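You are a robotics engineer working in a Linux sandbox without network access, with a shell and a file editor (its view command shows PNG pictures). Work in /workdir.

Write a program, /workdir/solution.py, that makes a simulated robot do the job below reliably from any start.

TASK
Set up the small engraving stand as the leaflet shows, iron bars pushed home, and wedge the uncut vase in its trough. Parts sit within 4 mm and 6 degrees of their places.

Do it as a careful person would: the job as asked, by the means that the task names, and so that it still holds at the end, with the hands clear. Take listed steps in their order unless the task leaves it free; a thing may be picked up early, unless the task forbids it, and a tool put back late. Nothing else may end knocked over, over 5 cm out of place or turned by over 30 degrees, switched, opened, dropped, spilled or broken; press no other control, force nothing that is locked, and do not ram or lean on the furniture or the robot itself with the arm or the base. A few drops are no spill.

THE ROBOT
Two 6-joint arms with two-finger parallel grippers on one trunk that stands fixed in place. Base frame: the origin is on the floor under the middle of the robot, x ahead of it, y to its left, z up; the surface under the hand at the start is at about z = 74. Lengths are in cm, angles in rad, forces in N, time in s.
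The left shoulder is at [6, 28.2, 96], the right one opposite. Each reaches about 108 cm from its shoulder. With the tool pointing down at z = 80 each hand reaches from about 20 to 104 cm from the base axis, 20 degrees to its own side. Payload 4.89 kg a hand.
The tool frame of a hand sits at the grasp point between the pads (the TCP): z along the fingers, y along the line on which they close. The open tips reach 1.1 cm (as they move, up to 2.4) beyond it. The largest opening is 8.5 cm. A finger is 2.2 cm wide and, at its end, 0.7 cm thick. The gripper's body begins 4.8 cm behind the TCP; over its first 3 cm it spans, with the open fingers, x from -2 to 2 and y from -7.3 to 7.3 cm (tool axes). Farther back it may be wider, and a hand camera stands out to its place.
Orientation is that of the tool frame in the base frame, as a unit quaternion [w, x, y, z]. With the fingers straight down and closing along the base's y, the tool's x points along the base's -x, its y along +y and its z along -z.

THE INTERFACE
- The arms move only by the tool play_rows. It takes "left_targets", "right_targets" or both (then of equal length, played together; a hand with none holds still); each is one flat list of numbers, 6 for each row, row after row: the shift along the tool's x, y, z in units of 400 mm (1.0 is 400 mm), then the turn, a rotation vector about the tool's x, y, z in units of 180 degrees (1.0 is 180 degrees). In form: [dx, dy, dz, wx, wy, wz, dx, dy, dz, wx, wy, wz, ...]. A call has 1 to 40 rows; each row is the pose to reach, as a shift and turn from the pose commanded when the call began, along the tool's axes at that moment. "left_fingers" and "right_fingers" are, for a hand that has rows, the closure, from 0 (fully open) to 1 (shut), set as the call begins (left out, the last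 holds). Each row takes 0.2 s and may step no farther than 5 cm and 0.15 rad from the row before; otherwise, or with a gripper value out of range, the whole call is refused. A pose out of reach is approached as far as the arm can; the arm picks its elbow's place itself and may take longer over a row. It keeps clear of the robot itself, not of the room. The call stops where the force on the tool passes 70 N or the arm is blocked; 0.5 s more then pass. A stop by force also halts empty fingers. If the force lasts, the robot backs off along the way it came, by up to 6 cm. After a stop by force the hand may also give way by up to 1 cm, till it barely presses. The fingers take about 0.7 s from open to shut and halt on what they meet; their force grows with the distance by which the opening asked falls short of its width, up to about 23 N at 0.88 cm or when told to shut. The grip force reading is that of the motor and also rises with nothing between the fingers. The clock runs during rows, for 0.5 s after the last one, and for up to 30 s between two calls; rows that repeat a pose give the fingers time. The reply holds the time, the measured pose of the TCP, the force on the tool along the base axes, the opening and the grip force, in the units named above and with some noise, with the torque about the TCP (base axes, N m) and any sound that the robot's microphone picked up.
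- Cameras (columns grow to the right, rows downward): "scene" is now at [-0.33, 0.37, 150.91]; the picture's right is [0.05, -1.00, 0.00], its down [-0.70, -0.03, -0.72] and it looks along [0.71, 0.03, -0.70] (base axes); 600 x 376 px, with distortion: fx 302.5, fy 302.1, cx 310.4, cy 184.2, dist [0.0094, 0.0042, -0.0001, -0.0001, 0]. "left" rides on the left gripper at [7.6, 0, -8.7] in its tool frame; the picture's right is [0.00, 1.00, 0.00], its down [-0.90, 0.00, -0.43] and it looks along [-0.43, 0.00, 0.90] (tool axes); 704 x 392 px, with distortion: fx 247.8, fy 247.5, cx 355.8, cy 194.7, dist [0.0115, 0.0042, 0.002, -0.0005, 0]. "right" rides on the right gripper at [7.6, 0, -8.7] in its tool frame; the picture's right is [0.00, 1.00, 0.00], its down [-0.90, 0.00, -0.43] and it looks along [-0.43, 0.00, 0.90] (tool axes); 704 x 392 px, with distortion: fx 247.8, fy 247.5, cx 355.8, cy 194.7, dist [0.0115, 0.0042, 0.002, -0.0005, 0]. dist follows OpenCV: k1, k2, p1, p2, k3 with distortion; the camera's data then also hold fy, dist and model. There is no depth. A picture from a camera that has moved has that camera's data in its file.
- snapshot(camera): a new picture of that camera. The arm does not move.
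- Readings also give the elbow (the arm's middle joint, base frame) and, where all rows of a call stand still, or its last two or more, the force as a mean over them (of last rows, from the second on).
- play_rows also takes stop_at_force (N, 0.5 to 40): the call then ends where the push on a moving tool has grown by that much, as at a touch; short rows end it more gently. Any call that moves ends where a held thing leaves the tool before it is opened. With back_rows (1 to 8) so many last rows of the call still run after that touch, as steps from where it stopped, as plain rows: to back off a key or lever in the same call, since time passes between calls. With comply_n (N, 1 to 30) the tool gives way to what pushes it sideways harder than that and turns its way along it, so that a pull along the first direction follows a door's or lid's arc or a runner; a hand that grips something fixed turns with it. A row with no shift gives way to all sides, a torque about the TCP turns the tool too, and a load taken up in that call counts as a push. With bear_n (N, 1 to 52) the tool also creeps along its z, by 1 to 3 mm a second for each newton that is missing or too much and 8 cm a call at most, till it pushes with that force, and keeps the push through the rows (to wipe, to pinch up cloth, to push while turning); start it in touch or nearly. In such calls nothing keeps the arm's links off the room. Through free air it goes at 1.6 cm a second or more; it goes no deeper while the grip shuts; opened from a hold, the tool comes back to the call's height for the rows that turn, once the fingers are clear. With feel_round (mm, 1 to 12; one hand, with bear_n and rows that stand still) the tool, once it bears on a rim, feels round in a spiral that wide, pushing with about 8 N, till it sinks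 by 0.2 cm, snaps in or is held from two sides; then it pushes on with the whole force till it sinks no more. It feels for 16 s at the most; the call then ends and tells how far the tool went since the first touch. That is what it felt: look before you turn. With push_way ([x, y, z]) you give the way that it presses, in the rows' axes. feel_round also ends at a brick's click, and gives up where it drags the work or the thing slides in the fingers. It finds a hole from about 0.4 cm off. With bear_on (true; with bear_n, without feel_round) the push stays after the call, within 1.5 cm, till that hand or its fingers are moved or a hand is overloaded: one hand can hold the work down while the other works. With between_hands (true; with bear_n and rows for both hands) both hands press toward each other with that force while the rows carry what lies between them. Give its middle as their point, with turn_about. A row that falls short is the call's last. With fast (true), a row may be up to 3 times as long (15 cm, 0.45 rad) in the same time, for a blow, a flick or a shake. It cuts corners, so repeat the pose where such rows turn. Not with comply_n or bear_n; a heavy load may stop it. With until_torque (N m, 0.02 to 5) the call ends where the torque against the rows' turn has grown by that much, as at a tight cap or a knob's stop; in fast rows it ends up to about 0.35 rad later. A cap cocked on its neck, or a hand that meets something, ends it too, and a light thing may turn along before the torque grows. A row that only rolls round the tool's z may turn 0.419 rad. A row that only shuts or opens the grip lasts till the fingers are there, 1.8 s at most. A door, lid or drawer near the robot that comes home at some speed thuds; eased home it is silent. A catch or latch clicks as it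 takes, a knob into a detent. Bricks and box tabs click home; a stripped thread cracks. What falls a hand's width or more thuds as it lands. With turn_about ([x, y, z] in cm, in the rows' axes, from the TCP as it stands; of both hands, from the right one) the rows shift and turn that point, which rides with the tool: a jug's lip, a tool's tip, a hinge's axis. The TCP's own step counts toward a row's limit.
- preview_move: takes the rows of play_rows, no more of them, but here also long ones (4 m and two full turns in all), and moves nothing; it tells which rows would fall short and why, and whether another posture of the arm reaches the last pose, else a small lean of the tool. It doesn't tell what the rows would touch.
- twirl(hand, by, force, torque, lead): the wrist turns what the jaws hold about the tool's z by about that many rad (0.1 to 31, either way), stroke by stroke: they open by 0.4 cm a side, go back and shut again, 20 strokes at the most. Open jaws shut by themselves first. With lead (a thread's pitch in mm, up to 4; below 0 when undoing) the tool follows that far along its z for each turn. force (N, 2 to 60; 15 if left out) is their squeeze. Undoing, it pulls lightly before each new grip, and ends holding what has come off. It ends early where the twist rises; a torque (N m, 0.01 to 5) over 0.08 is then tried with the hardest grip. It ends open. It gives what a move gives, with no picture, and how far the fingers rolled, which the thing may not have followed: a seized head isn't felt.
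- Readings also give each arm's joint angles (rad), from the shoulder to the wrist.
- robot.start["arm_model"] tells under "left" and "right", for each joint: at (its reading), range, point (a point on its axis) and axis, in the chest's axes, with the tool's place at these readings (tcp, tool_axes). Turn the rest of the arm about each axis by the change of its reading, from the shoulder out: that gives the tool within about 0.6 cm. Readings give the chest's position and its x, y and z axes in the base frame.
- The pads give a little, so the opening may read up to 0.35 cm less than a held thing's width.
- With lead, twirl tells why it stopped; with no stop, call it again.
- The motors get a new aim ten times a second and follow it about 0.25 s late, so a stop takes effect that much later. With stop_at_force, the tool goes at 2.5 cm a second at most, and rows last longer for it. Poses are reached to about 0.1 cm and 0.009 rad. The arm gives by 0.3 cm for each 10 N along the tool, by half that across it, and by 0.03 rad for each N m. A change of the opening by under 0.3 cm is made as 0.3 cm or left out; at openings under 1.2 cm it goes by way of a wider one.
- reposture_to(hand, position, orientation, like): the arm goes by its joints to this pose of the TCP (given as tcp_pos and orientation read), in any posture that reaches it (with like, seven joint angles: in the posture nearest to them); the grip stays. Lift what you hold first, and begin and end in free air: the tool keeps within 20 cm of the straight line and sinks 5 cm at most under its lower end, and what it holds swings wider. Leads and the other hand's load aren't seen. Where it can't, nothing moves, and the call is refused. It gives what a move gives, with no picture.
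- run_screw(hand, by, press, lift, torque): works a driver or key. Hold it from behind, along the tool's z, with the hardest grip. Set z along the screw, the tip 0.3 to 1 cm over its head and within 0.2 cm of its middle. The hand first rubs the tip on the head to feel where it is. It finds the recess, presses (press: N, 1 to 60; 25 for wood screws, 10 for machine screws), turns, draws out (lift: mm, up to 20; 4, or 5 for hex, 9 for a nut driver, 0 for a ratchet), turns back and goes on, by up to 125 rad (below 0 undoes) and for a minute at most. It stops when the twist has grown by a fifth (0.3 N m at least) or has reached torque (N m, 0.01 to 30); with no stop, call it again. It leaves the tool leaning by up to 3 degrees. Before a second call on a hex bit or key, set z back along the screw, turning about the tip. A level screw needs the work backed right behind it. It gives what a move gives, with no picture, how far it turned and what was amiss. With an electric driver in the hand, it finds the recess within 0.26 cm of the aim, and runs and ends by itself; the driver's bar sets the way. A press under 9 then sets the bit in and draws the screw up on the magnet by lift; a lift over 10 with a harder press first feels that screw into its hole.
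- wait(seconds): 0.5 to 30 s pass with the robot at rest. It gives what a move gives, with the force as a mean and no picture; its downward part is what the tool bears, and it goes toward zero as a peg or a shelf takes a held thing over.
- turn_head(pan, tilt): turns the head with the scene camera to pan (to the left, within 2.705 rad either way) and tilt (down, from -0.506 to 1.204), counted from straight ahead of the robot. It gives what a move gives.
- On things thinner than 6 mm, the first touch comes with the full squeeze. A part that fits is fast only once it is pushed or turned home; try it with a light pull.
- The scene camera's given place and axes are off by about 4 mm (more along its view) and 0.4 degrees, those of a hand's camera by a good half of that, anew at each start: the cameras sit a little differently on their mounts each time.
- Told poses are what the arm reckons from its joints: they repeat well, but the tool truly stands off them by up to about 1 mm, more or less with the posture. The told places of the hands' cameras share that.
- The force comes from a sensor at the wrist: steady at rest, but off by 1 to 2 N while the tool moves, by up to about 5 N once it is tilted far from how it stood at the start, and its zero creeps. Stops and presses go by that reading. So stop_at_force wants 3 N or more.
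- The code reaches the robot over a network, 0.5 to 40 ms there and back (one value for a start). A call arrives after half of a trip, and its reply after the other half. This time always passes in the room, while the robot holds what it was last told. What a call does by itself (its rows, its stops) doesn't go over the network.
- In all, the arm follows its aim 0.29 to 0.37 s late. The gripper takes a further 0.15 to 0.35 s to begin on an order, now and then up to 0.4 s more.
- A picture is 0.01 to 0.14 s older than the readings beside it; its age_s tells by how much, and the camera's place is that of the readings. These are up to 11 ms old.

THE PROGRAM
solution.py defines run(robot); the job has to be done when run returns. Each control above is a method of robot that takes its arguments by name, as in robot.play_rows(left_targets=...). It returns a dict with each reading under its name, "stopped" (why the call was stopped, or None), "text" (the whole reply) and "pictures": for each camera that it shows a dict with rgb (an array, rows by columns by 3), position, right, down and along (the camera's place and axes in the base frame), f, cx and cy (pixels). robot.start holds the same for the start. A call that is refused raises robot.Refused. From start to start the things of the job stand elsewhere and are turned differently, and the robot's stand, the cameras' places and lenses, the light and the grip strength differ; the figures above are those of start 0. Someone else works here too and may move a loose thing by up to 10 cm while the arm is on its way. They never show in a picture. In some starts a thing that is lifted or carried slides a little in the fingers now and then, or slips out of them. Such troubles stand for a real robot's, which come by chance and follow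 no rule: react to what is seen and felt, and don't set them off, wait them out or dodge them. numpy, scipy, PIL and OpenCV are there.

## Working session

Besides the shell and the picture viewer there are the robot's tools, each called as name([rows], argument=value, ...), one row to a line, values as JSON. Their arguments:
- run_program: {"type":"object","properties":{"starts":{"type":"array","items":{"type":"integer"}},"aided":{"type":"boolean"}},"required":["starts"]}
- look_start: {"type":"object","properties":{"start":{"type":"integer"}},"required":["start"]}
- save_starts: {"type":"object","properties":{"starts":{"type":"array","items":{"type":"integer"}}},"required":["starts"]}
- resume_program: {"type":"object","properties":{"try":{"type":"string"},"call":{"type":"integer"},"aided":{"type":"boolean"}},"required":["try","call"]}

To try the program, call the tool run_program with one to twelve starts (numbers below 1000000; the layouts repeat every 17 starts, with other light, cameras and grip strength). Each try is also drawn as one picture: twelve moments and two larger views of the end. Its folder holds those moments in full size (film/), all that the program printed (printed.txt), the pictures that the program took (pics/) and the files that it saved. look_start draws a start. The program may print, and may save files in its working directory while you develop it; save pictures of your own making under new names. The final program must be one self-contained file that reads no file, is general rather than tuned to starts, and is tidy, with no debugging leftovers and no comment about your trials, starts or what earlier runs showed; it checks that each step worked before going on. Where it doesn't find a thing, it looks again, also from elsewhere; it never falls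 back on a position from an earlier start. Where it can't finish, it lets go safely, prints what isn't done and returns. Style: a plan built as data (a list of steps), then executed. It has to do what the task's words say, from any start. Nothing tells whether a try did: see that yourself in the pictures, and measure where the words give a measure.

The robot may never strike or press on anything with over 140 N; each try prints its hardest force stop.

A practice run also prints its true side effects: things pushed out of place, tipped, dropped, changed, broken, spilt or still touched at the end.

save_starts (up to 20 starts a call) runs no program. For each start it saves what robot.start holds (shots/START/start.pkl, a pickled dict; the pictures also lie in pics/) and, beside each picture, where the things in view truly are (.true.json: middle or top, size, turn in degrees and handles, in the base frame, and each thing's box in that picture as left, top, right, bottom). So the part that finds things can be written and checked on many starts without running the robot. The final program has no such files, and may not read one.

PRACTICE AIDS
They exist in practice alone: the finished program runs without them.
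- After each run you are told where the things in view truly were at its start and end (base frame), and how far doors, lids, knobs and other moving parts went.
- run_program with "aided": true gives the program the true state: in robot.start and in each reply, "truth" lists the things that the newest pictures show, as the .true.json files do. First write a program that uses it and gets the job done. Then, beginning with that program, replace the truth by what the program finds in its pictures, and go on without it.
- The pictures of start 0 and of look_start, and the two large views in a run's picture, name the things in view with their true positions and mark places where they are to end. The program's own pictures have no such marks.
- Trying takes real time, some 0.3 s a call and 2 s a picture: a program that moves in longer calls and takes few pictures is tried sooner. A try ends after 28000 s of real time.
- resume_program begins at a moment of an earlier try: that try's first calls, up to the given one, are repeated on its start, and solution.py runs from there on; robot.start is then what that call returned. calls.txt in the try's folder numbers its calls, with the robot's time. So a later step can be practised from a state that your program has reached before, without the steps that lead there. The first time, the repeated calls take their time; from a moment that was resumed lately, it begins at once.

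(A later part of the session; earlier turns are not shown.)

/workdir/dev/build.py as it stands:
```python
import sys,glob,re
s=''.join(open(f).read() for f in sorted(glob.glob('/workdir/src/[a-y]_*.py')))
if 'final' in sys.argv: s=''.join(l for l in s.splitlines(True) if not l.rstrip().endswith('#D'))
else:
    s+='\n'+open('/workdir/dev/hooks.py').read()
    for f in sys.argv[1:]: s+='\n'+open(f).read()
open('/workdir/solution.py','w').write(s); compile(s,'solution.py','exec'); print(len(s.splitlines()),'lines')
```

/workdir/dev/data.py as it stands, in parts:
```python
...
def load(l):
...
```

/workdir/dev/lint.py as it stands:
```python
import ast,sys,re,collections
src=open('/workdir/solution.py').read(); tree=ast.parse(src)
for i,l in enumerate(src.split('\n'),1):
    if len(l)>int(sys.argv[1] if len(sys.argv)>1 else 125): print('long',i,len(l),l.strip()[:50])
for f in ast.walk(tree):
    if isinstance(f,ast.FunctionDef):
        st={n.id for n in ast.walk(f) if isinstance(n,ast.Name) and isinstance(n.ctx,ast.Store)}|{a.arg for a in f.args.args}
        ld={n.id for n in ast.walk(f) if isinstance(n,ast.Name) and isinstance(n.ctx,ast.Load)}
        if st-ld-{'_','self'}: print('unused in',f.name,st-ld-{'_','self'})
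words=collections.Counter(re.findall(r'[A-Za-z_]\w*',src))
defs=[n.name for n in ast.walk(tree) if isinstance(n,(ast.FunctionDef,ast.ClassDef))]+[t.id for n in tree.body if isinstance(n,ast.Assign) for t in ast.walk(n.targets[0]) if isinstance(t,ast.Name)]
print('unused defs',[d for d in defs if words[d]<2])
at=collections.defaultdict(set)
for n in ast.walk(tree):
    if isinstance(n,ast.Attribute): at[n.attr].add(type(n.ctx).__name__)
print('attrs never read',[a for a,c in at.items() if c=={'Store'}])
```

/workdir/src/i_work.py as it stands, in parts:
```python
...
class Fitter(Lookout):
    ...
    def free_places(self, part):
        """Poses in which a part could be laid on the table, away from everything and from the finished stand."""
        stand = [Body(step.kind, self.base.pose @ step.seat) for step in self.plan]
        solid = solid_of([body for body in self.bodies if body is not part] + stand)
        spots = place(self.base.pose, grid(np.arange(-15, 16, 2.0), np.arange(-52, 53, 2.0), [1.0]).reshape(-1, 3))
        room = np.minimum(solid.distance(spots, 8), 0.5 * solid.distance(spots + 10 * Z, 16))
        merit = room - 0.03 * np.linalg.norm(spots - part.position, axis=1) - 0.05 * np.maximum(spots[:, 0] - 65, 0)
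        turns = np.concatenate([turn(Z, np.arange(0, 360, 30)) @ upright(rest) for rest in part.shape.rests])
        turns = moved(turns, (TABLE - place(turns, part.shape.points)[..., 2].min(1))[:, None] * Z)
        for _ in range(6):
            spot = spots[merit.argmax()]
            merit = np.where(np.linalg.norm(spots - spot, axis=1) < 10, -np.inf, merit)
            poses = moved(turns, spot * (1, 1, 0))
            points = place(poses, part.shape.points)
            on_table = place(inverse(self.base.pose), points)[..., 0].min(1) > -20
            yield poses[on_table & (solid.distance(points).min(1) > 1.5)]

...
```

run_program(starts=[108,109,110,111,112,113,114,115,116,117,118,119], aided=true)

```text
start 108: the program ran to its end; ended at 1378 s after 610 calls; force stops 0; side effects: none; picture: runs/032_start108/film.png
truly, at the start (base frame, cm): stand leg middle [95.0, 23.9, 79.6], turned 168.0 degrees; stand leg middle [89.2, 31.0, 79.6], turned -70.0 degrees; stand leg middle [84.8, -11.8, 79.6], turned 106.0 degrees; stand leg middle [76.6, 8.6, 78.0], turned 90.0 degrees; cross bearer middle [54.1, 4.4, 76.7], turned -4.0 degrees; cross bearer middle [55.1, -11.0, 76.7], turned -19.0 degrees; trough plank middle [82.7, -34.5, 76.1], turned -5.0 degrees; iron bar middle [83.5, 16.4, 74.7], turned -178.0 degrees; iron bar middle [62.2, 16.2, 74.7], turned -73.0 degrees; cleat middle [55.9, -29.3, 77.3], turned -168.0 degrees; uncut vase middle [67.5, -44.5, 77.9], turned -90.0 degrees; wedge middle [60.4, -22.4, 75.4], turned -14.0 degrees
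truly, at the end (base frame, cm): stand leg middle [67.0, -13.5, 80.8], turned -90.0 degrees; stand leg middle [67.0, 3.5, 80.8], turned 0.0 degrees; stand leg middle [76.0, -13.5, 80.8], turned 90.0 degrees; stand leg middle [76.0, 3.5, 80.8], turned -180.0 degrees; cross bearer middle [71.5, -13.5, 87.5], turned -90.0 degrees; cross bearer middle [71.5, 3.5, 87.5], turned -90.0 degrees; trough plank middle [71.4, -5.0, 89.3], turned -90.0 degrees; iron bar middle [69.4, -13.6, 88.8], turned -90.0 degrees; iron bar middle [69.3, 3.5, 88.8], turned -89.0 degrees; cleat middle [71.5, 8.6, 92.9], turned -90.0 degrees; uncut vase middle [71.4, -4.8, 93.6], turned 180.0 degrees; wedge middle [71.4, -18.2, 94.0], turned -90.0 degrees
Trouble: the leg slipped out of the fingers
Trouble: the leg slipped out of the fingers
Trouble: the bearer is not where it was
The stand is set up and the vase is wedged in its trough.

start 109: the program ran to its end; ended at 1116 s after 505 calls; force stops 0; side effects: none; picture: runs/032_start109/film.png
truly, at the start (base frame, cm): stand leg middle [83.0, 37.0, 79.6], turned 15.0 degrees; stand leg middle [70.0, -5.8, 79.6], turned -91.0 degrees; stand leg middle [57.8, 41.7, 79.6], turned 113.0 degrees; stand leg middle [74.9, 28.0, 79.6], turned -177.0 degrees; cross bearer middle [46.2, 5.9, 76.7], turned 146.0 degrees; cross bearer middle [47.1, -9.3, 76.7], turned 178.0 degrees; trough plank middle [59.8, -31.3, 76.1], turned 2.0 degrees; iron bar middle [46.9, 37.8, 74.9], turned -135.0 degrees; iron bar middle [52.9, 26.4, 76.0], turned -90.0 degrees; cleat middle [54.4, -18.6, 77.3], turned -51.0 degrees; uncut vase middle [57.5, -39.5, 77.9], turned -90.0 degrees; wedge middle [74.9, 8.6, 75.4], turned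 138.0 degrees
truly, at the end (base frame, cm): stand leg middle [57.0, 8.5, 80.8], turned 0.0 degrees; stand leg middle [66.0, -8.5, 80.8], turned -90.0 degrees; stand leg middle [57.0, -8.5, 80.8], turned 91.0 degrees; stand leg middle [66.0, 8.5, 80.8], turned 180.0 degrees; cross bearer middle [61.5, 8.5, 87.5], turned 90.0 degrees; cross bearer middle [61.5, -8.5, 87.5], turned 90.0 degrees; trough plank middle [61.5, 0.1, 89.3], turned 90.0 degrees; iron bar middle [59.4, -8.5, 88.8], turned -90.0 degrees; iron bar middle [59.5, 8.5, 88.8], turned -90.0 degrees; cleat middle [61.6, 13.7, 92.9], turned -90.0 degrees; uncut vase middle [61.5, 0.3, 93.6], turned 180.0 degrees; wedge middle [61.5, -13.1, 94.0], turned -90.0 degrees
The stand is set up and the vase is wedged in its trough.

start 110: the program ran to its end; ended at 1355 s after 597 calls; force stops 0; side effects: none; picture: runs/032_start110/film.png
truly, at the start (base frame, cm): stand leg middle [61.2, 32.3, 79.6], turned -6.0 degrees; stand leg middle [53.0, -7.8, 79.6], turned 0.0 degrees; stand leg middle [86.5, -11.1, 79.6], turned -116.0 degrees; stand leg middle [85.2, 31.9, 79.6], turned 158.0 degrees; cross bearer middle [58.8, -7.6, 76.7], turned -6.0 degrees; cross bearer middle [59.4, -26.6, 76.7], turned 31.0 degrees; trough plank middle [71.9, -39.1, 76.1], turned -3.0 degrees; iron bar middle [62.9, 21.6, 76.0], turned -90.0 degrees; iron bar middle [65.1, 11.3, 74.7], turned -88.0 degrees; cleat middle [76.6, -25.9, 77.3], turned 43.0 degrees; uncut vase middle [67.5, -49.5, 77.9], turned -90.0 degrees; wedge middle [83.6, -22.3, 75.4], turned -88.0 degrees
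truly, at the end (base frame, cm): stand leg middle [67.0, -1.5, 80.8], turned 0.0 degrees; stand leg middle [76.0, -1.5, 80.8], turned 0.0 degrees; stand leg middle [76.0, -18.5, 80.8], turned 0.0 degrees; stand leg middle [67.0, -18.5, 80.8], turned 180.0 degrees; cross bearer middle [71.5, -1.5, 87.5], turned -90.0 degrees; cross bearer middle [71.5, -18.5, 87.5], turned 90.0 degrees; trough plank middle [71.5, -9.9, 89.3], turned -90.0 degrees; iron bar middle [69.4, -1.5, 88.8], turned 90.0 degrees; iron bar middle [69.5, -18.5, 88.8], turned -90.0 degrees; cleat middle [71.5, 3.6, 92.9], turned -90.0 degrees; uncut vase middle [71.6, -9.7, 93.6], turned 0.0 degrees; wedge middle [71.5, -23.1, 94.0], turned -90.0 degrees
Trouble: the bar slipped out of the fingers
Trouble: the bar slipped out of the fingers
Trouble: the vase slipped out of the fingers
Trouble: the fingers did not close on the wedge
The stand is set up and the vase is wedged in its trough.

start 111: the program ran to its end; ended at 1100 s after 462 calls; force stops 0; side effects: none; picture: runs/032_start111/film.png
truly, at the start (base frame, cm): stand leg middle [75.5, 26.3, 76.7], turned -180.0 degrees; stand leg middle [58.9, 23.7, 79.6], turned -62.0 degrees; stand leg middle [90.8, 7.7, 79.6], turned 161.0 degrees; stand leg middle [71.1, 15.0, 79.6], turned 75.0 degrees; cross bearer middle [63.1, 10.6, 76.7], turned 31.0 degrees; cross bearer middle [68.7, -21.9, 76.7], turned -154.0 degrees; trough plank middle [82.1, -32.6, 76.1], turned 1.0 degrees; iron bar middle [60.1, -7.1, 74.7], turned 174.0 degrees; iron bar middle [87.3, 23.3, 74.7], turned -169.0 degrees; cleat middle [90.3, 1.1, 77.3], turned 108.0 degrees; uncut vase middle [72.5, -44.5, 77.9], turned -90.0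 degrees; wedge middle [90.2, -6.7, 75.4], turned 18.0 degrees
truly, at the end (base frame, cm): stand leg middle [72.0, -13.5, 80.8], turned 0.0 degrees; stand leg middle [81.0, -13.5, 80.8], turned -90.0 degrees; stand leg middle [72.0, 3.5, 80.8], turned -180.0 degrees; stand leg middle [81.0, 3.5, 80.8], turned 90.0 degrees; cross bearer middle [76.5, 3.4, 87.5], turned 90.0 degrees; cross bearer middle [76.4, -13.5, 87.5], turned -90.0 degrees; trough plank middle [76.4, -5.1, 89.3], turned 90.0 degrees; iron bar middle [74.4, 3.4, 88.8], turned -89.0 degrees; iron bar middle [74.4, -13.5, 88.8], turned -90.0 degrees; cleat middle [76.5, 8.5, 92.9], turned 90.0 degrees; uncut vase middle [76.4, -4.9, 93.6], turned 180.0 degrees; wedge middle [76.5, -18.3, 94.0], turned -89.0 degrees
The stand is set up and the vase is wedged in its trough.

start 112: the program ran to its end; ended at 976 s after 437 calls; force stops 0; side effects: none; picture: runs/032_start112/film.png
truly, at the start (base frame, cm): stand leg middle [82.2, 39.9, 79.6], turned 106.0 degrees; stand leg middle [58.2, 13.4, 79.6], turned -48.0 degrees; stand leg middle [59.8, 19.9, 79.6], turned 100.0 degrees; stand leg middle [67.2, 24.8, 79.6], turned 120.0 degrees; cross bearer middle [85.8, 8.7, 76.7], turned -178.0 degrees; cross bearer middle [56.8, -5.6, 76.7], turned 128.0 degrees; trough plank middle [68.4, -26.8, 76.1], turned -2.0 degrees; iron bar middle [52.6, 36.6, 74.7], turned 178.0 degrees; iron bar middle [67.6, 47.5, 74.7], turned -90.0 degrees; cleat middle [56.9, -14.1, 77.3], turned 71.0 degrees; uncut vase middle [67.5, -34.5, 77.9], turned -90.0 degrees; wedge middle [87.0, -2.0, 75.4], turned 124.0 degrees
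truly, at the end (base frame, cm): stand leg middle [76.0, -3.5, 80.8], turned 90.0 degrees; stand leg middle [67.0, -3.5, 80.8], turned -90.0 degrees; stand leg middle [67.0, 13.5, 80.8], turned -180.0 degrees; stand leg middle [76.0, 13.5, 80.8], turned 90.0 degrees; cross bearer middle [71.5, -3.5, 87.5], turned -90.0 degrees; cross bearer middle [71.5, 13.5, 87.5], turned 90.0 degrees; trough plank middle [71.5, 5.0, 89.3], turned 90.0 degrees; iron bar middle [69.4, -3.6, 88.8], turned -90.0 degrees; iron bar middle [69.4, 13.4, 88.8], turned -89.0 degrees; cleat middle [71.5, 18.6, 92.9], turned 90.0 degrees; uncut vase middle [71.5, 5.3, 93.6], turned -180.0 degrees; wedge middle [71.5, -8.2, 94.0], turned -90.0 degrees
The stand is set up and the vase is wedged in its trough.

start 113: the program ran to its end; ended at 1284 s after 571 calls; force stops 0; side effects: none; picture: runs/032_start113/film.png
truly, at the start (base frame, cm): stand leg middle [56.1, 11.8, 79.6], turned 99.0 degrees; stand leg middle [59.1, 26.6, 80.1], turned -138.0 degrees; stand leg middle [71.9, 9.0, 77.9], turned 90.0 degrees; stand leg middle [57.2, 21.1, 80.1], turned 43.0 degrees; cross bearer middle [79.8, 18.5, 76.7], turned -16.0 degrees; cross bearer middle [49.5, 0.0, 76.7], turned 172.0 degrees; trough plank middle [69.5, -33.4, 76.1], turned -174.0 degrees; iron bar middle [67.6, 39.9, 74.7], turned -43.0 degrees; iron bar middle [56.2, -4.5, 74.7], turned -176.0 degrees; cleat middle [52.8, -22.7, 77.3], turned 85.0 degrees; uncut vase middle [62.5, -44.5, 77.9], turned -90.0 degrees; wedge middle [80.6, -22.1, 75.4], turned 88.0 degrees
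truly, at the end (base frame, cm): stand leg middle [71.0, -13.5, 80.8], turned 0.0 degrees; stand leg middle [62.0, 3.5, 80.8], turned -89.0 degrees; stand leg middle [71.0, 3.6, 80.8], turned -179.0 degrees; stand leg middle [62.0, -13.5, 80.8], turned 180.0 degrees; cross bearer middle [66.6, -13.5, 87.5], turned -90.0 degrees; cross bearer middle [66.5, 3.5, 87.5], turned -89.0 degrees; trough plank middle [66.5, -5.0, 89.3], turned -89.0 degrees; iron bar middle [64.5, -13.4, 88.8], turned -91.0 degrees; iron bar middle [64.5, 3.5, 88.8], turned -89.0 degrees; cleat middle [66.4, 8.6, 92.9], turned 90.0 degrees; uncut vase middle [66.5, -4.9, 93.6], turned -179.0 degrees; wedge middle [66.6, -18.3, 94.0], turned -90.0 degrees
Trouble: the leg slipped out of the fingers
Trouble: the bar slipped out of the fingers
The stand is set up and the vase is wedged in its trough.

start 114: the program ran to its end; ended at 1064 s after 457 calls; force stops 0; side effects: none; picture: runs/032_start114/film.png
truly, at the start (base frame, cm): stand leg middle [88.0, 25.5, 79.6], turned -172.0 degrees; stand leg middle [85.9, -1.7, 79.6], turned 47.0 degrees; stand leg middle [93.2, -0.9, 79.6], turned 165.0 degrees; stand leg middle [61.3, 22.2, 79.6], turned -158.0 degrees; cross bearer middle [64.2, 5.5, 76.7], turned 178.0 degrees; cross bearer middle [63.0, -14.9, 76.7], turned 74.0 degrees; trough plank middle [73.6, -29.8, 76.1], turned 7.0 degrees; iron bar middle [66.3, 38.1, 74.9], turned -138.0 degrees; iron bar middle [70.6, 16.8, 74.7], turned 92.0 degrees; cleat middle [57.5, -0.8, 77.3], turned -151.0 degrees; uncut vase middle [72.5, -39.5, 77.9], turned -90.0 degrees; wedge middle [91.8, -12.0, 75.4], turned -48.0 degrees
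truly, at the end (base frame, cm): stand leg middle [72.0, 8.5, 80.8], turned -180.0 degrees; stand leg middle [81.0, -8.5, 80.8], turned 0.0 degrees; stand leg middle [72.0, -8.5, 80.8], turned -180.0 degrees; stand leg middle [81.0, 8.5, 80.8], turned -90.0 degrees; cross bearer middle [76.5, 8.4, 87.5], turned 90.0 degrees; cross bearer middle [76.5, -8.5, 87.5], turned 90.0 degrees; trough plank middle [76.5, 0.0, 89.3], turned 90.0 degrees; iron bar middle [74.4, 8.4, 88.8], turned -89.0 degrees; iron bar middle [74.4, -8.5, 88.8], turned -90.0 degrees; cleat middle [76.5, 13.6, 92.9], turned -90.0 degrees; uncut vase middle [76.5, 0.2, 93.6], turned -180.0 degrees; wedge middle [76.4, -13.2, 94.0], turned -90.0 degrees
The stand is set up and the vase is wedged in its trough.

start 115: the program ran to its end; ended at 1483 s after 564 calls; force stops 0; side effects: none; picture: runs/032_start115/film.png
truly, at the start (base frame, cm): stand leg middle [81.0, 10.2, 79.6], turned -166.0 degrees; stand leg middle [75.7, 8.1, 79.6], turned -154.0 degrees; stand leg middle [79.2, 40.8, 79.6], turned -53.0 degrees; stand leg middle [82.0, 31.9, 79.6], turned -31.0 degrees; cross bearer middle [53.6, 8.7, 76.7], turned -174.0 degrees; cross bearer middle [51.3, -9.6, 76.7], turned -7.0 degrees; trough plank middle [67.4, -24.4, 76.1], turned -6.0 degrees; iron bar middle [55.6, 25.6, 74.7], turned 105.0 degrees; iron bar middle [60.7, 46.1, 74.7], turned -43.0 degrees; cleat middle [85.1, -2.0, 77.3], turned 158.0 degrees; uncut vase middle [62.5, -34.5, 77.9], turned -90.0 degrees; wedge middle [61.2, -9.6, 75.4], turned 101.0 degrees
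truly, at the end (base frame, cm): stand leg middle [62.0, 13.5, 80.8], turned -180.0 degrees; stand leg middle [62.0, -3.5, 80.8], turned -90.0 degrees; stand leg middle [71.0, 13.5, 80.8], turned -90.0 degrees; stand leg middle [71.0, -3.5, 80.8], turned 0.0 degrees; cross bearer middle [66.5, -3.5, 87.5], turned 90.0 degrees; cross bearer middle [66.5, 13.5, 87.5], turned 90.0 degrees; trough plank middle [66.5, 5.0, 89.3], turned 90.0 degrees; iron bar middle [64.5, -3.5, 88.8], turned -90.0 degrees; iron bar middle [64.4, 13.5, 88.8], turned -90.0 degrees; cleat middle [66.6, 18.7, 92.9], turned 90.0 degrees; uncut vase middle [66.5, 5.3, 93.6], turned -180.0 degrees; wedge middle [66.6, -8.2, 94.0], turned -90.0 degrees
Trouble: the bearer slipped out of the fingers
Trouble: the plank is not where it was
Trouble: the bar slipped out of the fingers
The stand is set up and the vase is wedged in its trough.

start 116: the program ran to its end; ended at 1143 s after 498 calls; force stops 0; side effects: none; picture: runs/032_start116/film.png
truly, at the start (base frame, cm): stand leg middle [74.9, 17.2, 79.6], turned 46.0 degrees; stand leg middle [74.6, 23.5, 79.6], turned -172.0 degrees; stand leg middle [55.7, 15.1, 75.4], turned -6.0 degrees; stand leg middle [38.6, -8.3, 79.6], turned 15.0 degrees; cross bearer middle [44.5, -9.7, 76.7], turned -9.0 degrees; cross bearer middle [40.9, -23.0, 76.7], turned 87.0 degrees; trough plank middle [63.6, -42.5, 76.1], turned 0.0 degrees; iron bar middle [49.3, 21.5, 74.7], turned -76.0 degrees; iron bar middle [48.0, 3.6, 74.7], turned -97.0 degrees; cleat middle [39.8, -35.1, 77.3], turned -142.0 degrees; uncut vase middle [52.5, -54.5, 77.9], turned -90.0 degrees; wedge middle [45.9, -31.0, 75.4], turned -85.0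 degrees; leaflet middle [82.6, -9.4, 87.3], turned -104.0 degrees
truly, at the end (base frame, cm): stand leg middle [52.0, -6.5, 80.8], turned 90.0 degrees; stand leg middle [61.0, -6.5, 80.8], turned -90.0 degrees; stand leg middle [52.0, -23.5, 80.8], turned -90.0 degrees; stand leg middle [61.0, -23.5, 80.8], turned -1.0 degrees; cross bearer middle [56.5, -6.5, 87.5], turned -90.0 degrees; cross bearer middle [56.5, -23.5, 87.5], turned 90.0 degrees; trough plank middle [56.6, -15.0, 89.3], turned 90.0 degrees; iron bar middle [54.5, -23.5, 88.8], turned -91.0 degrees; iron bar middle [54.5, -6.5, 88.8], turned -91.0 degrees; cleat middle [56.5, -1.4, 92.9], turned -89.0 degrees; uncut vase middle [56.6, -14.7, 93.6], turned -180.0 degrees; wedge middle [56.6, -28.2, 94.0], turned -89.0 degrees
Trouble: the bearer slipped out of the fingers
The stand is set up and the vase is wedged in its trough.

start 117: the program ran to its end; ended at 1171 s after 521 calls; force stops 0; side effects: none; picture: runs/032_start117/film.png
truly, at the start (base frame, cm): stand leg middle [50.8, 23.3, 79.6], turned 48.0 degrees; stand leg middle [74.3, 12.2, 79.6], turned 0.0 degrees; stand leg middle [57.4, 45.4, 79.6], turned 47.0 degrees; stand leg middle [72.7, 50.3, 79.6], turned 17.0 degrees; cross bearer middle [47.0, 3.6, 76.7], turned 30.0 degrees; cross bearer middle [53.8, -12.4, 76.7], turned 10.0 degrees; trough plank middle [58.9, -24.5, 76.1], turned -1.0 degrees; iron bar middle [52.9, 36.6, 76.0], turned -90.0 degrees; iron bar middle [52.9, 31.4, 76.0], turned -90.0 degrees; cleat middle [74.4, 1.1, 77.3], turned 174.0 degrees; uncut vase middle [57.5, -34.5, 77.9], turned -90.0 degrees; wedge middle [45.2, -11.5, 75.4], turned -131.0 degrees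; leaflet middle [92.9, 11.6, 87.3], turned -75.0 degrees
truly, at the end (base frame, cm): stand leg middle [57.0, -3.5, 80.8], turned 90.0 degrees; stand leg middle [66.0, -3.5, 80.8], turned 0.0 degrees; stand leg middle [57.0, 13.5, 80.8], turned 0.0 degrees; stand leg middle [66.0, 13.5, 80.8], turned 0.0 degrees; cross bearer middle [61.6, 13.4, 87.5], turned 90.0 degrees; cross bearer middle [61.5, -3.6, 87.5], turned -90.0 degrees; trough plank middle [61.5, 4.9, 89.3], turned 90.0 degrees; iron bar middle [59.5, 13.4, 88.8], turned -89.0 degrees; iron bar middle [59.4, -3.6, 88.8], turned -91.0 degrees; cleat middle [61.6, 18.5, 92.9], turned -91.0 degrees; uncut vase middle [61.5, 5.0, 93.6], turned 180.0 degrees; wedge middle [61.4, -8.3, 94.0], turned -91.0 degrees
The stand is set up and the vase is wedged in its trough.

start 118: the program ran to its end; ended at 1422 s after 561 calls; force stops 0; side effects: none; picture: runs/032_start118/film.png
truly, at the start (base frame, cm): stand leg middle [65.9, 17.4, 79.6], turned -133.0 degrees; stand leg middle [83.0, -12.3, 79.6], turned 53.0 degrees; stand leg middle [80.1, 38.8, 79.6], turned 102.0 degrees; stand leg middle [65.4, 50.0, 79.6], turned -25.0 degrees; cross bearer middle [50.1, 10.4, 76.7], turned 12.0 degrees; cross bearer middle [51.4, -8.7, 76.7], turned 27.0 degrees; trough plank middle [62.1, -27.8, 76.1], turned 5.0 degrees; iron bar middle [54.8, 34.8, 74.7], turned -90.0 degrees; iron bar middle [60.3, 23.0, 74.9], turned 9.0 degrees; cleat middle [76.4, 18.0, 76.4], turned -10.0 degrees; uncut vase middle [62.5, -39.5, 77.9], turned -90.0 degrees; wedge middle [82.4, 6.1, 75.4], turned 38.0 degrees; leaflet middle [100.0, 3.5, 87.3], turned -83.0 degrees
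truly, at the end (base frame, cm): stand leg middle [71.0, 8.5, 80.8], turned -90.0 degrees; stand leg middle [71.0, -8.5, 80.8], turned 0.0 degrees; stand leg middle [62.0, 8.5, 80.8], turned 90.0 degrees; stand leg middle [62.0, -8.5, 80.8], turned 0.0 degrees; cross bearer middle [66.6, 8.5, 87.5], turned 90.0 degrees; cross bearer middle [66.5, -8.5, 87.5], turned 89.0 degrees; trough plank middle [66.5, -0.1, 89.3], turned 89.0 degrees; iron bar middle [64.5, 8.5, 88.8], turned -90.0 degrees; iron bar middle [64.4, -8.6, 88.8], turned -91.0 degrees; cleat middle [66.7, 13.5, 92.9], turned -90.0 degrees; uncut vase middle [66.5, 0.2, 93.6], turned 179.0 degrees; wedge middle [66.4, -13.3, 94.0], turned -91.0 degrees
Trouble: the fingers did not close on the wedge
Trouble: the leg slipped out of the fingers
The stand is set up and the vase is wedged in its trough.

start 119: the program ran to its end; ended at 1322 s after 546 calls; force stops 0; side effects: none; picture: runs/032_start119/film.png
truly, at the start (base frame, cm): stand leg middle [91.7, 11.6, 79.6], turned -1.0 degrees; stand leg middle [63.7, 12.0, 79.6], turned 122.0 degrees; stand leg middle [83.0, 19.3, 79.6], turned 101.0 degrees; stand leg middle [76.2, 23.0, 79.6], turned 86.0 degrees; cross bearer middle [63.5, 20.3, 76.7], turned -63.0 degrees; cross bearer middle [64.2, -10.6, 76.7], turned 56.0 degrees; trough plank middle [72.5, -26.1, 76.1], turned -4.0 degrees; iron bar middle [65.1, 41.5, 74.7], turned -72.0 degrees; iron bar middle [67.9, 31.4, 76.0], turned -90.0 degrees; cleat middle [90.7, 3.4, 77.3], turned 145.0 degrees; uncut vase middle [72.5, -34.5, 77.9], turned -90.0 degrees; wedge middle [91.0, -6.8, 75.4], turned 15.0 degrees
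truly, at the end (base frame, cm): stand leg middle [72.0, 13.5, 80.8], turned 0.0 degrees; stand leg middle [72.0, -3.5, 80.8], turned 0.0 degrees; stand leg middle [81.0, -3.5, 80.8], turned -180.0 degrees; stand leg middle [81.0, 13.5, 80.8], turned -180.0 degrees; cross bearer middle [76.4, 13.5, 87.5], turned -90.0 degrees; cross bearer middle [76.5, -3.6, 87.5], turned 90.0 degrees; trough plank middle [76.4, 4.9, 89.3], turned 90.0 degrees; iron bar middle [74.4, -3.6, 88.8], turned -90.0 degrees; iron bar middle [74.4, 13.5, 88.8], turned -89.0 degrees; cleat middle [76.4, 18.5, 92.9], turned 90.0 degrees; uncut vase middle [76.4, 5.1, 93.6], turned -180.0 degrees; wedge middle [76.4, -8.3, 94.0], turned -91.0 degrees
Trouble: the wedge slipped out of the fingers
Trouble: the leg is not to be seen in the fingers
The stand is set up and the vase is wedged in its trough.
```

```bash
cd /workdir && ls runs/032_start110/pics | tail -20; cat dev/pm.py
```

```text
632_left.json
632_left.png
634_left.json
634_left.png
637_right.json
637_right.png
639_right.json
639_right.png
641_right.json
641_right.png
643_right.json
643_right.png
645_right.json
645_right.png
647_right.json
647_right.png
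649_right.json
649_right.png
651_right.json
651_right.png
# montage of a run's own pictures: pm.py RUN OUT cols scale name...
import sys,cv2,numpy as np,glob,os
run,out,cols,scale=sys.argv[1],sys.argv[2],int(sys.argv[3]),float(sys.argv[4]); ims=[]
for n in sys.argv[5:]:
    f=glob.glob(f'{run}/pics/{n}*.png')[0]; im=cv2.imread(f)
    im=cv2.resize(im,(int(704*scale),int(392*scale)),interpolation=cv2.INTER_CUBIC); im=(255*(im/255.)**.75).astype(np.uint8)
    cv2.putText(im,os.path.basename(f)[:-4],(5,20),0,0.6,(0,255,255),2); ims.append(im)
while len(ims)%cols: ims.append(ims[0]*0)
cv2.imwrite(out,np.vstack([np.hstack(ims[i:i+cols]) for i in range(0,len(ims),cols)]))
```

View /workdir/runs/032_start110/film.png

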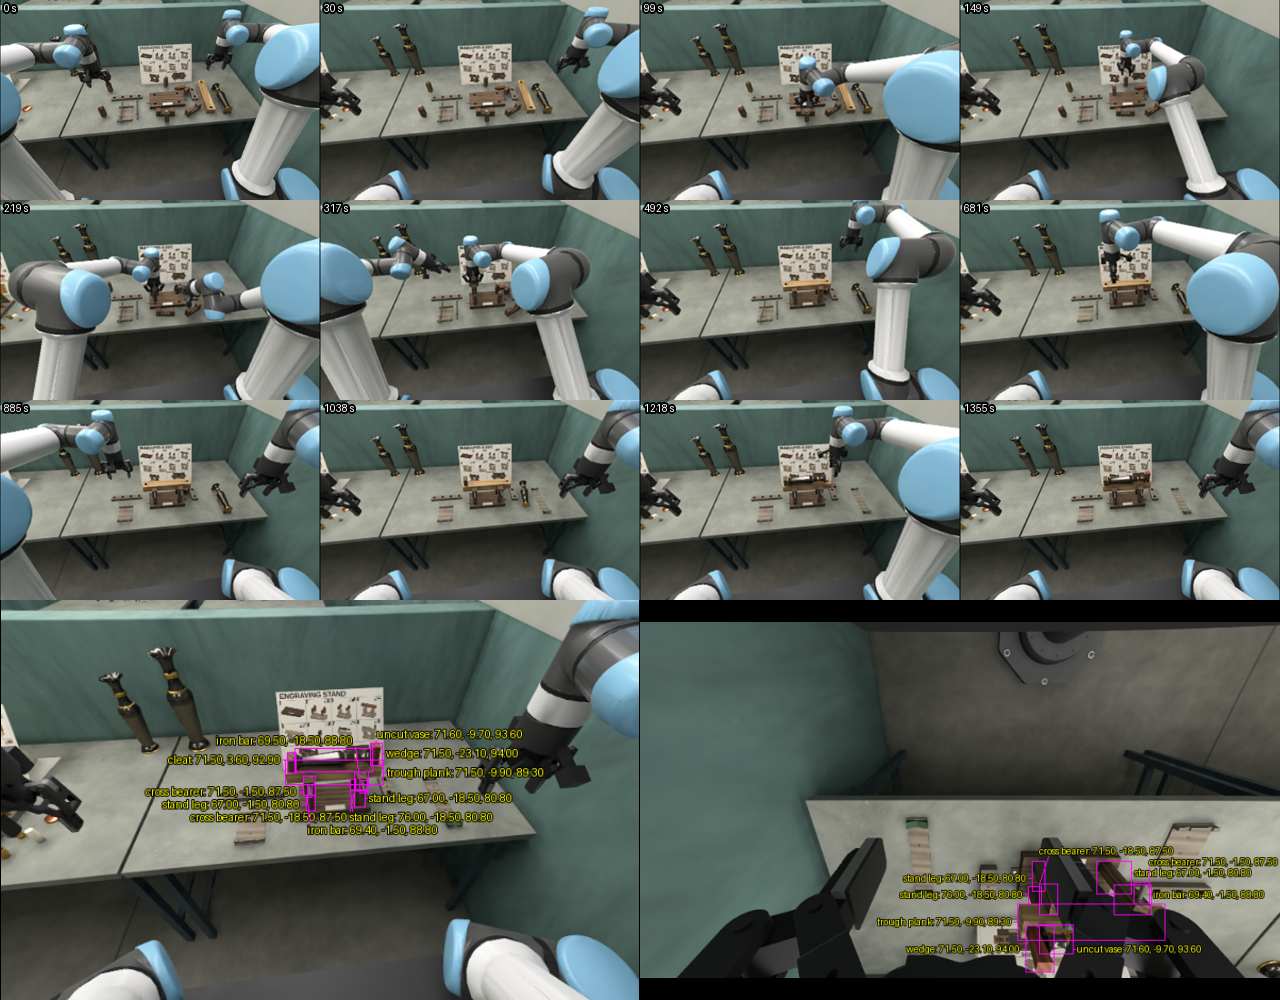

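```bash
cd /workdir && cat > dev/vase_end.py <<'EOF'
# crop of the seated vase from the last survey pictures: vase_end.py OUT RUN:x,y ...
import sys,glob,json,cv2,numpy as np
rows=[]
for a in sys.argv[2:]:
    run,c=a.split(':'); c=np.r_[list(map(float,c.split(','))),93.6]
    best=[]
    for f in sorted(glob.glob(f'{run}/pics/*.json'))[-15:]:
        if 'true' in f: continue
        d=json.load(open(f)); p,r,dn,al=[np.array(d[k],float) for k in('position','right','down','along')]
        # rectify onto the horizontal plane through the vase: columns along -y, rows along -x
        yy,xx=np.meshgrid(np.linspace(17,-17,680),np.linspace(6,-6,240))
        P=np.stack([c[0]+xx,c[1]+yy,0*xx+c[2]],-1)-p; z=P@al
        u,v=d['f']*(P@r)/z+d['cx'],d['f']*(P@dn)/z+d['cy']
        ok=((u>0)&(u<704)&(v>0)&(v<260)&(z>0)).mean()
        im=cv2.remap(cv2.imread(f[:-5]+'.png'),u.astype('f4'),v.astype('f4'),cv2.INTER_CUBIC)
        best.append((ok-0.003*np.linalg.norm(p-c),(255*(im/255.)**.7).astype(np.uint8)))
    best.sort(key=lambda t:-t[0]); row=np.hstack([b[1] for b in best[:2]])
    cv2.putText(row,run+'  (+y is left)',(5,20),0,0.6,(0,255,255),2); rows.append(row)
cv2.imwrite(sys.argv[1],np.vstack(rows))
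EOF
python dev/vase_end.py /tmp/ve.png runs/032_start110:71.5,-10 runs/032_start108:71.5,-5 && ls -la /tmp/ve.png
```

```text
-rw-r--r-- 1 agent agent 631474 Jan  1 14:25 /tmp/ve.png
```

View /tmp/ve.png

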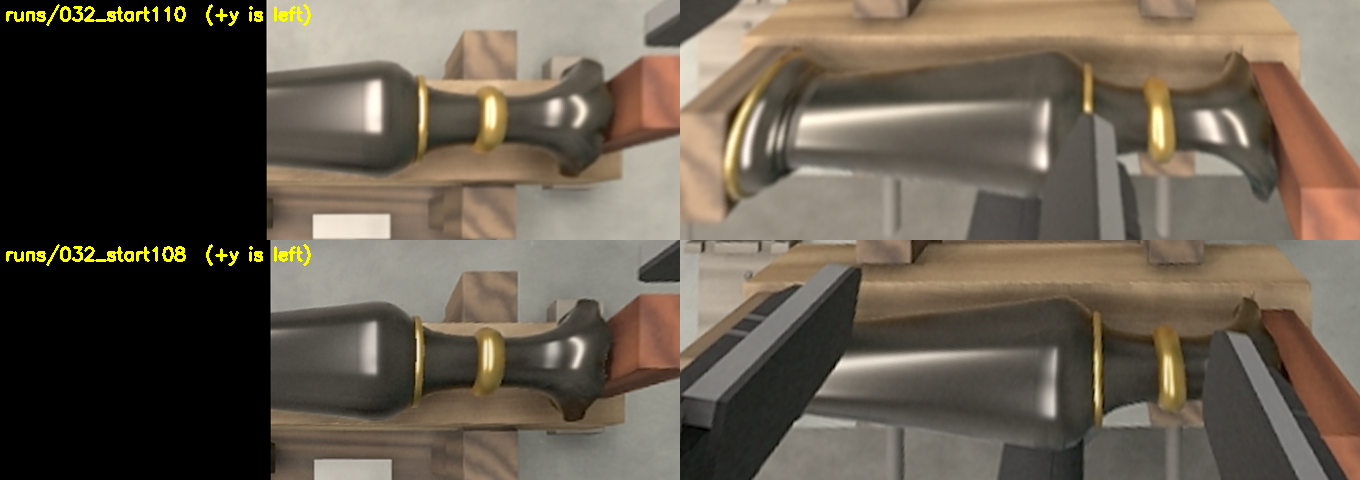

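```bash
cd /workdir && python dev/build.py final && python dev/lint.py 125; grep -n "truth\|LOG\|DUMP\|HOOK\|ERR(\|open(\|#D\|pickle\|\.reply" solution.py; grep -n "^import\|^from" solution.py; sed -n 1,30p solution.py; grep -n "#" solution.py | cut -c1-170
```

```text
2067 lines
unused defs ['run']
attrs never read []
7:import contextlib
8:import itertools
9:from dataclasses import dataclass
10:from functools import cache, cached_property
12:import cv2
13:import numpy as np
14:from scipy import ndimage
15:from scipy.spatial.transform import Rotation
"""Sets up the small engraving stand as its leaflet shows and wedges the uncut vase in the trough.

The parts are found by matching their shapes to pictures from the hand cameras.
Grips and paths are planned against what was found, and every step is checked by eye and by touch.
Lengths are in cm, forces in N, and a pose is a 4 x 4 matrix in the base frame.
"""
import contextlib
import itertools
from dataclasses import dataclass
from functools import cache, cached_property

import cv2
import numpy as np
from scipy import ndimage
from scipy.spatial.transform import Rotation

TABLE = 74.0
X, Y, Z = np.eye(3)


class Trouble(Exception):
    """A step did not go as it should."""


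# ---------------------------------------------------------------- poses


def make_pose(rotation=np.eye(3), position=(0, 0, 0)):
    rotation, position = np.asarray(rotation, float), np.asarray(position, float)
    pose = np.zeros(np.broadcast_shapes(rotation.shape[:-2], position.shape[:-1]) + (4, 4))
25:# ---------------------------------------------------------------- poses
114:# ---------------------------------------------------------------- blocks
179:# ---------------------------------------------------------------- shapes
372:# ---------------------------------------------------------------- pictures
376:# Mean and spread of log brightness, log red/green and log green/blue, all relative to the table.
391:# What else a material may look like, by gloss, grain, print or shadow.
548:# ---------------------------------------------------------------- fitting shapes to edges
697:# ---------------------------------------------------------------- the arms
854:# ---------------------------------------------------------------- finding things
1081:# ---------------------------------------------------------------- planning
1083:# The table, the wall, the partition and the show vases, as they stand about the fixed base board.
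1091:# For each kind of part: the axis that the fingers close along, the width there, the middles of the grips, and a penalty.
1322:# ---------------------------------------------------------------- driving the robot
1448:# ---------------------------------------------------------------- the plan
1489:# ---------------------------------------------------------------- keeping track of the parts
1493:# Places of a hand camera over the table, about the base board, with the headings of the hand.
1676:# ---------------------------------------------------------------- doing the steps
```

```bash
cd /workdir && cp solution.py dev/solution_033.py.txt && rm -rf /tmp/src_033 && cp -r src /tmp/src_033 && md5sum solution.py
```

```text
9544bef4f3803e7aca2f48e2d301c5bd  solution.py
```

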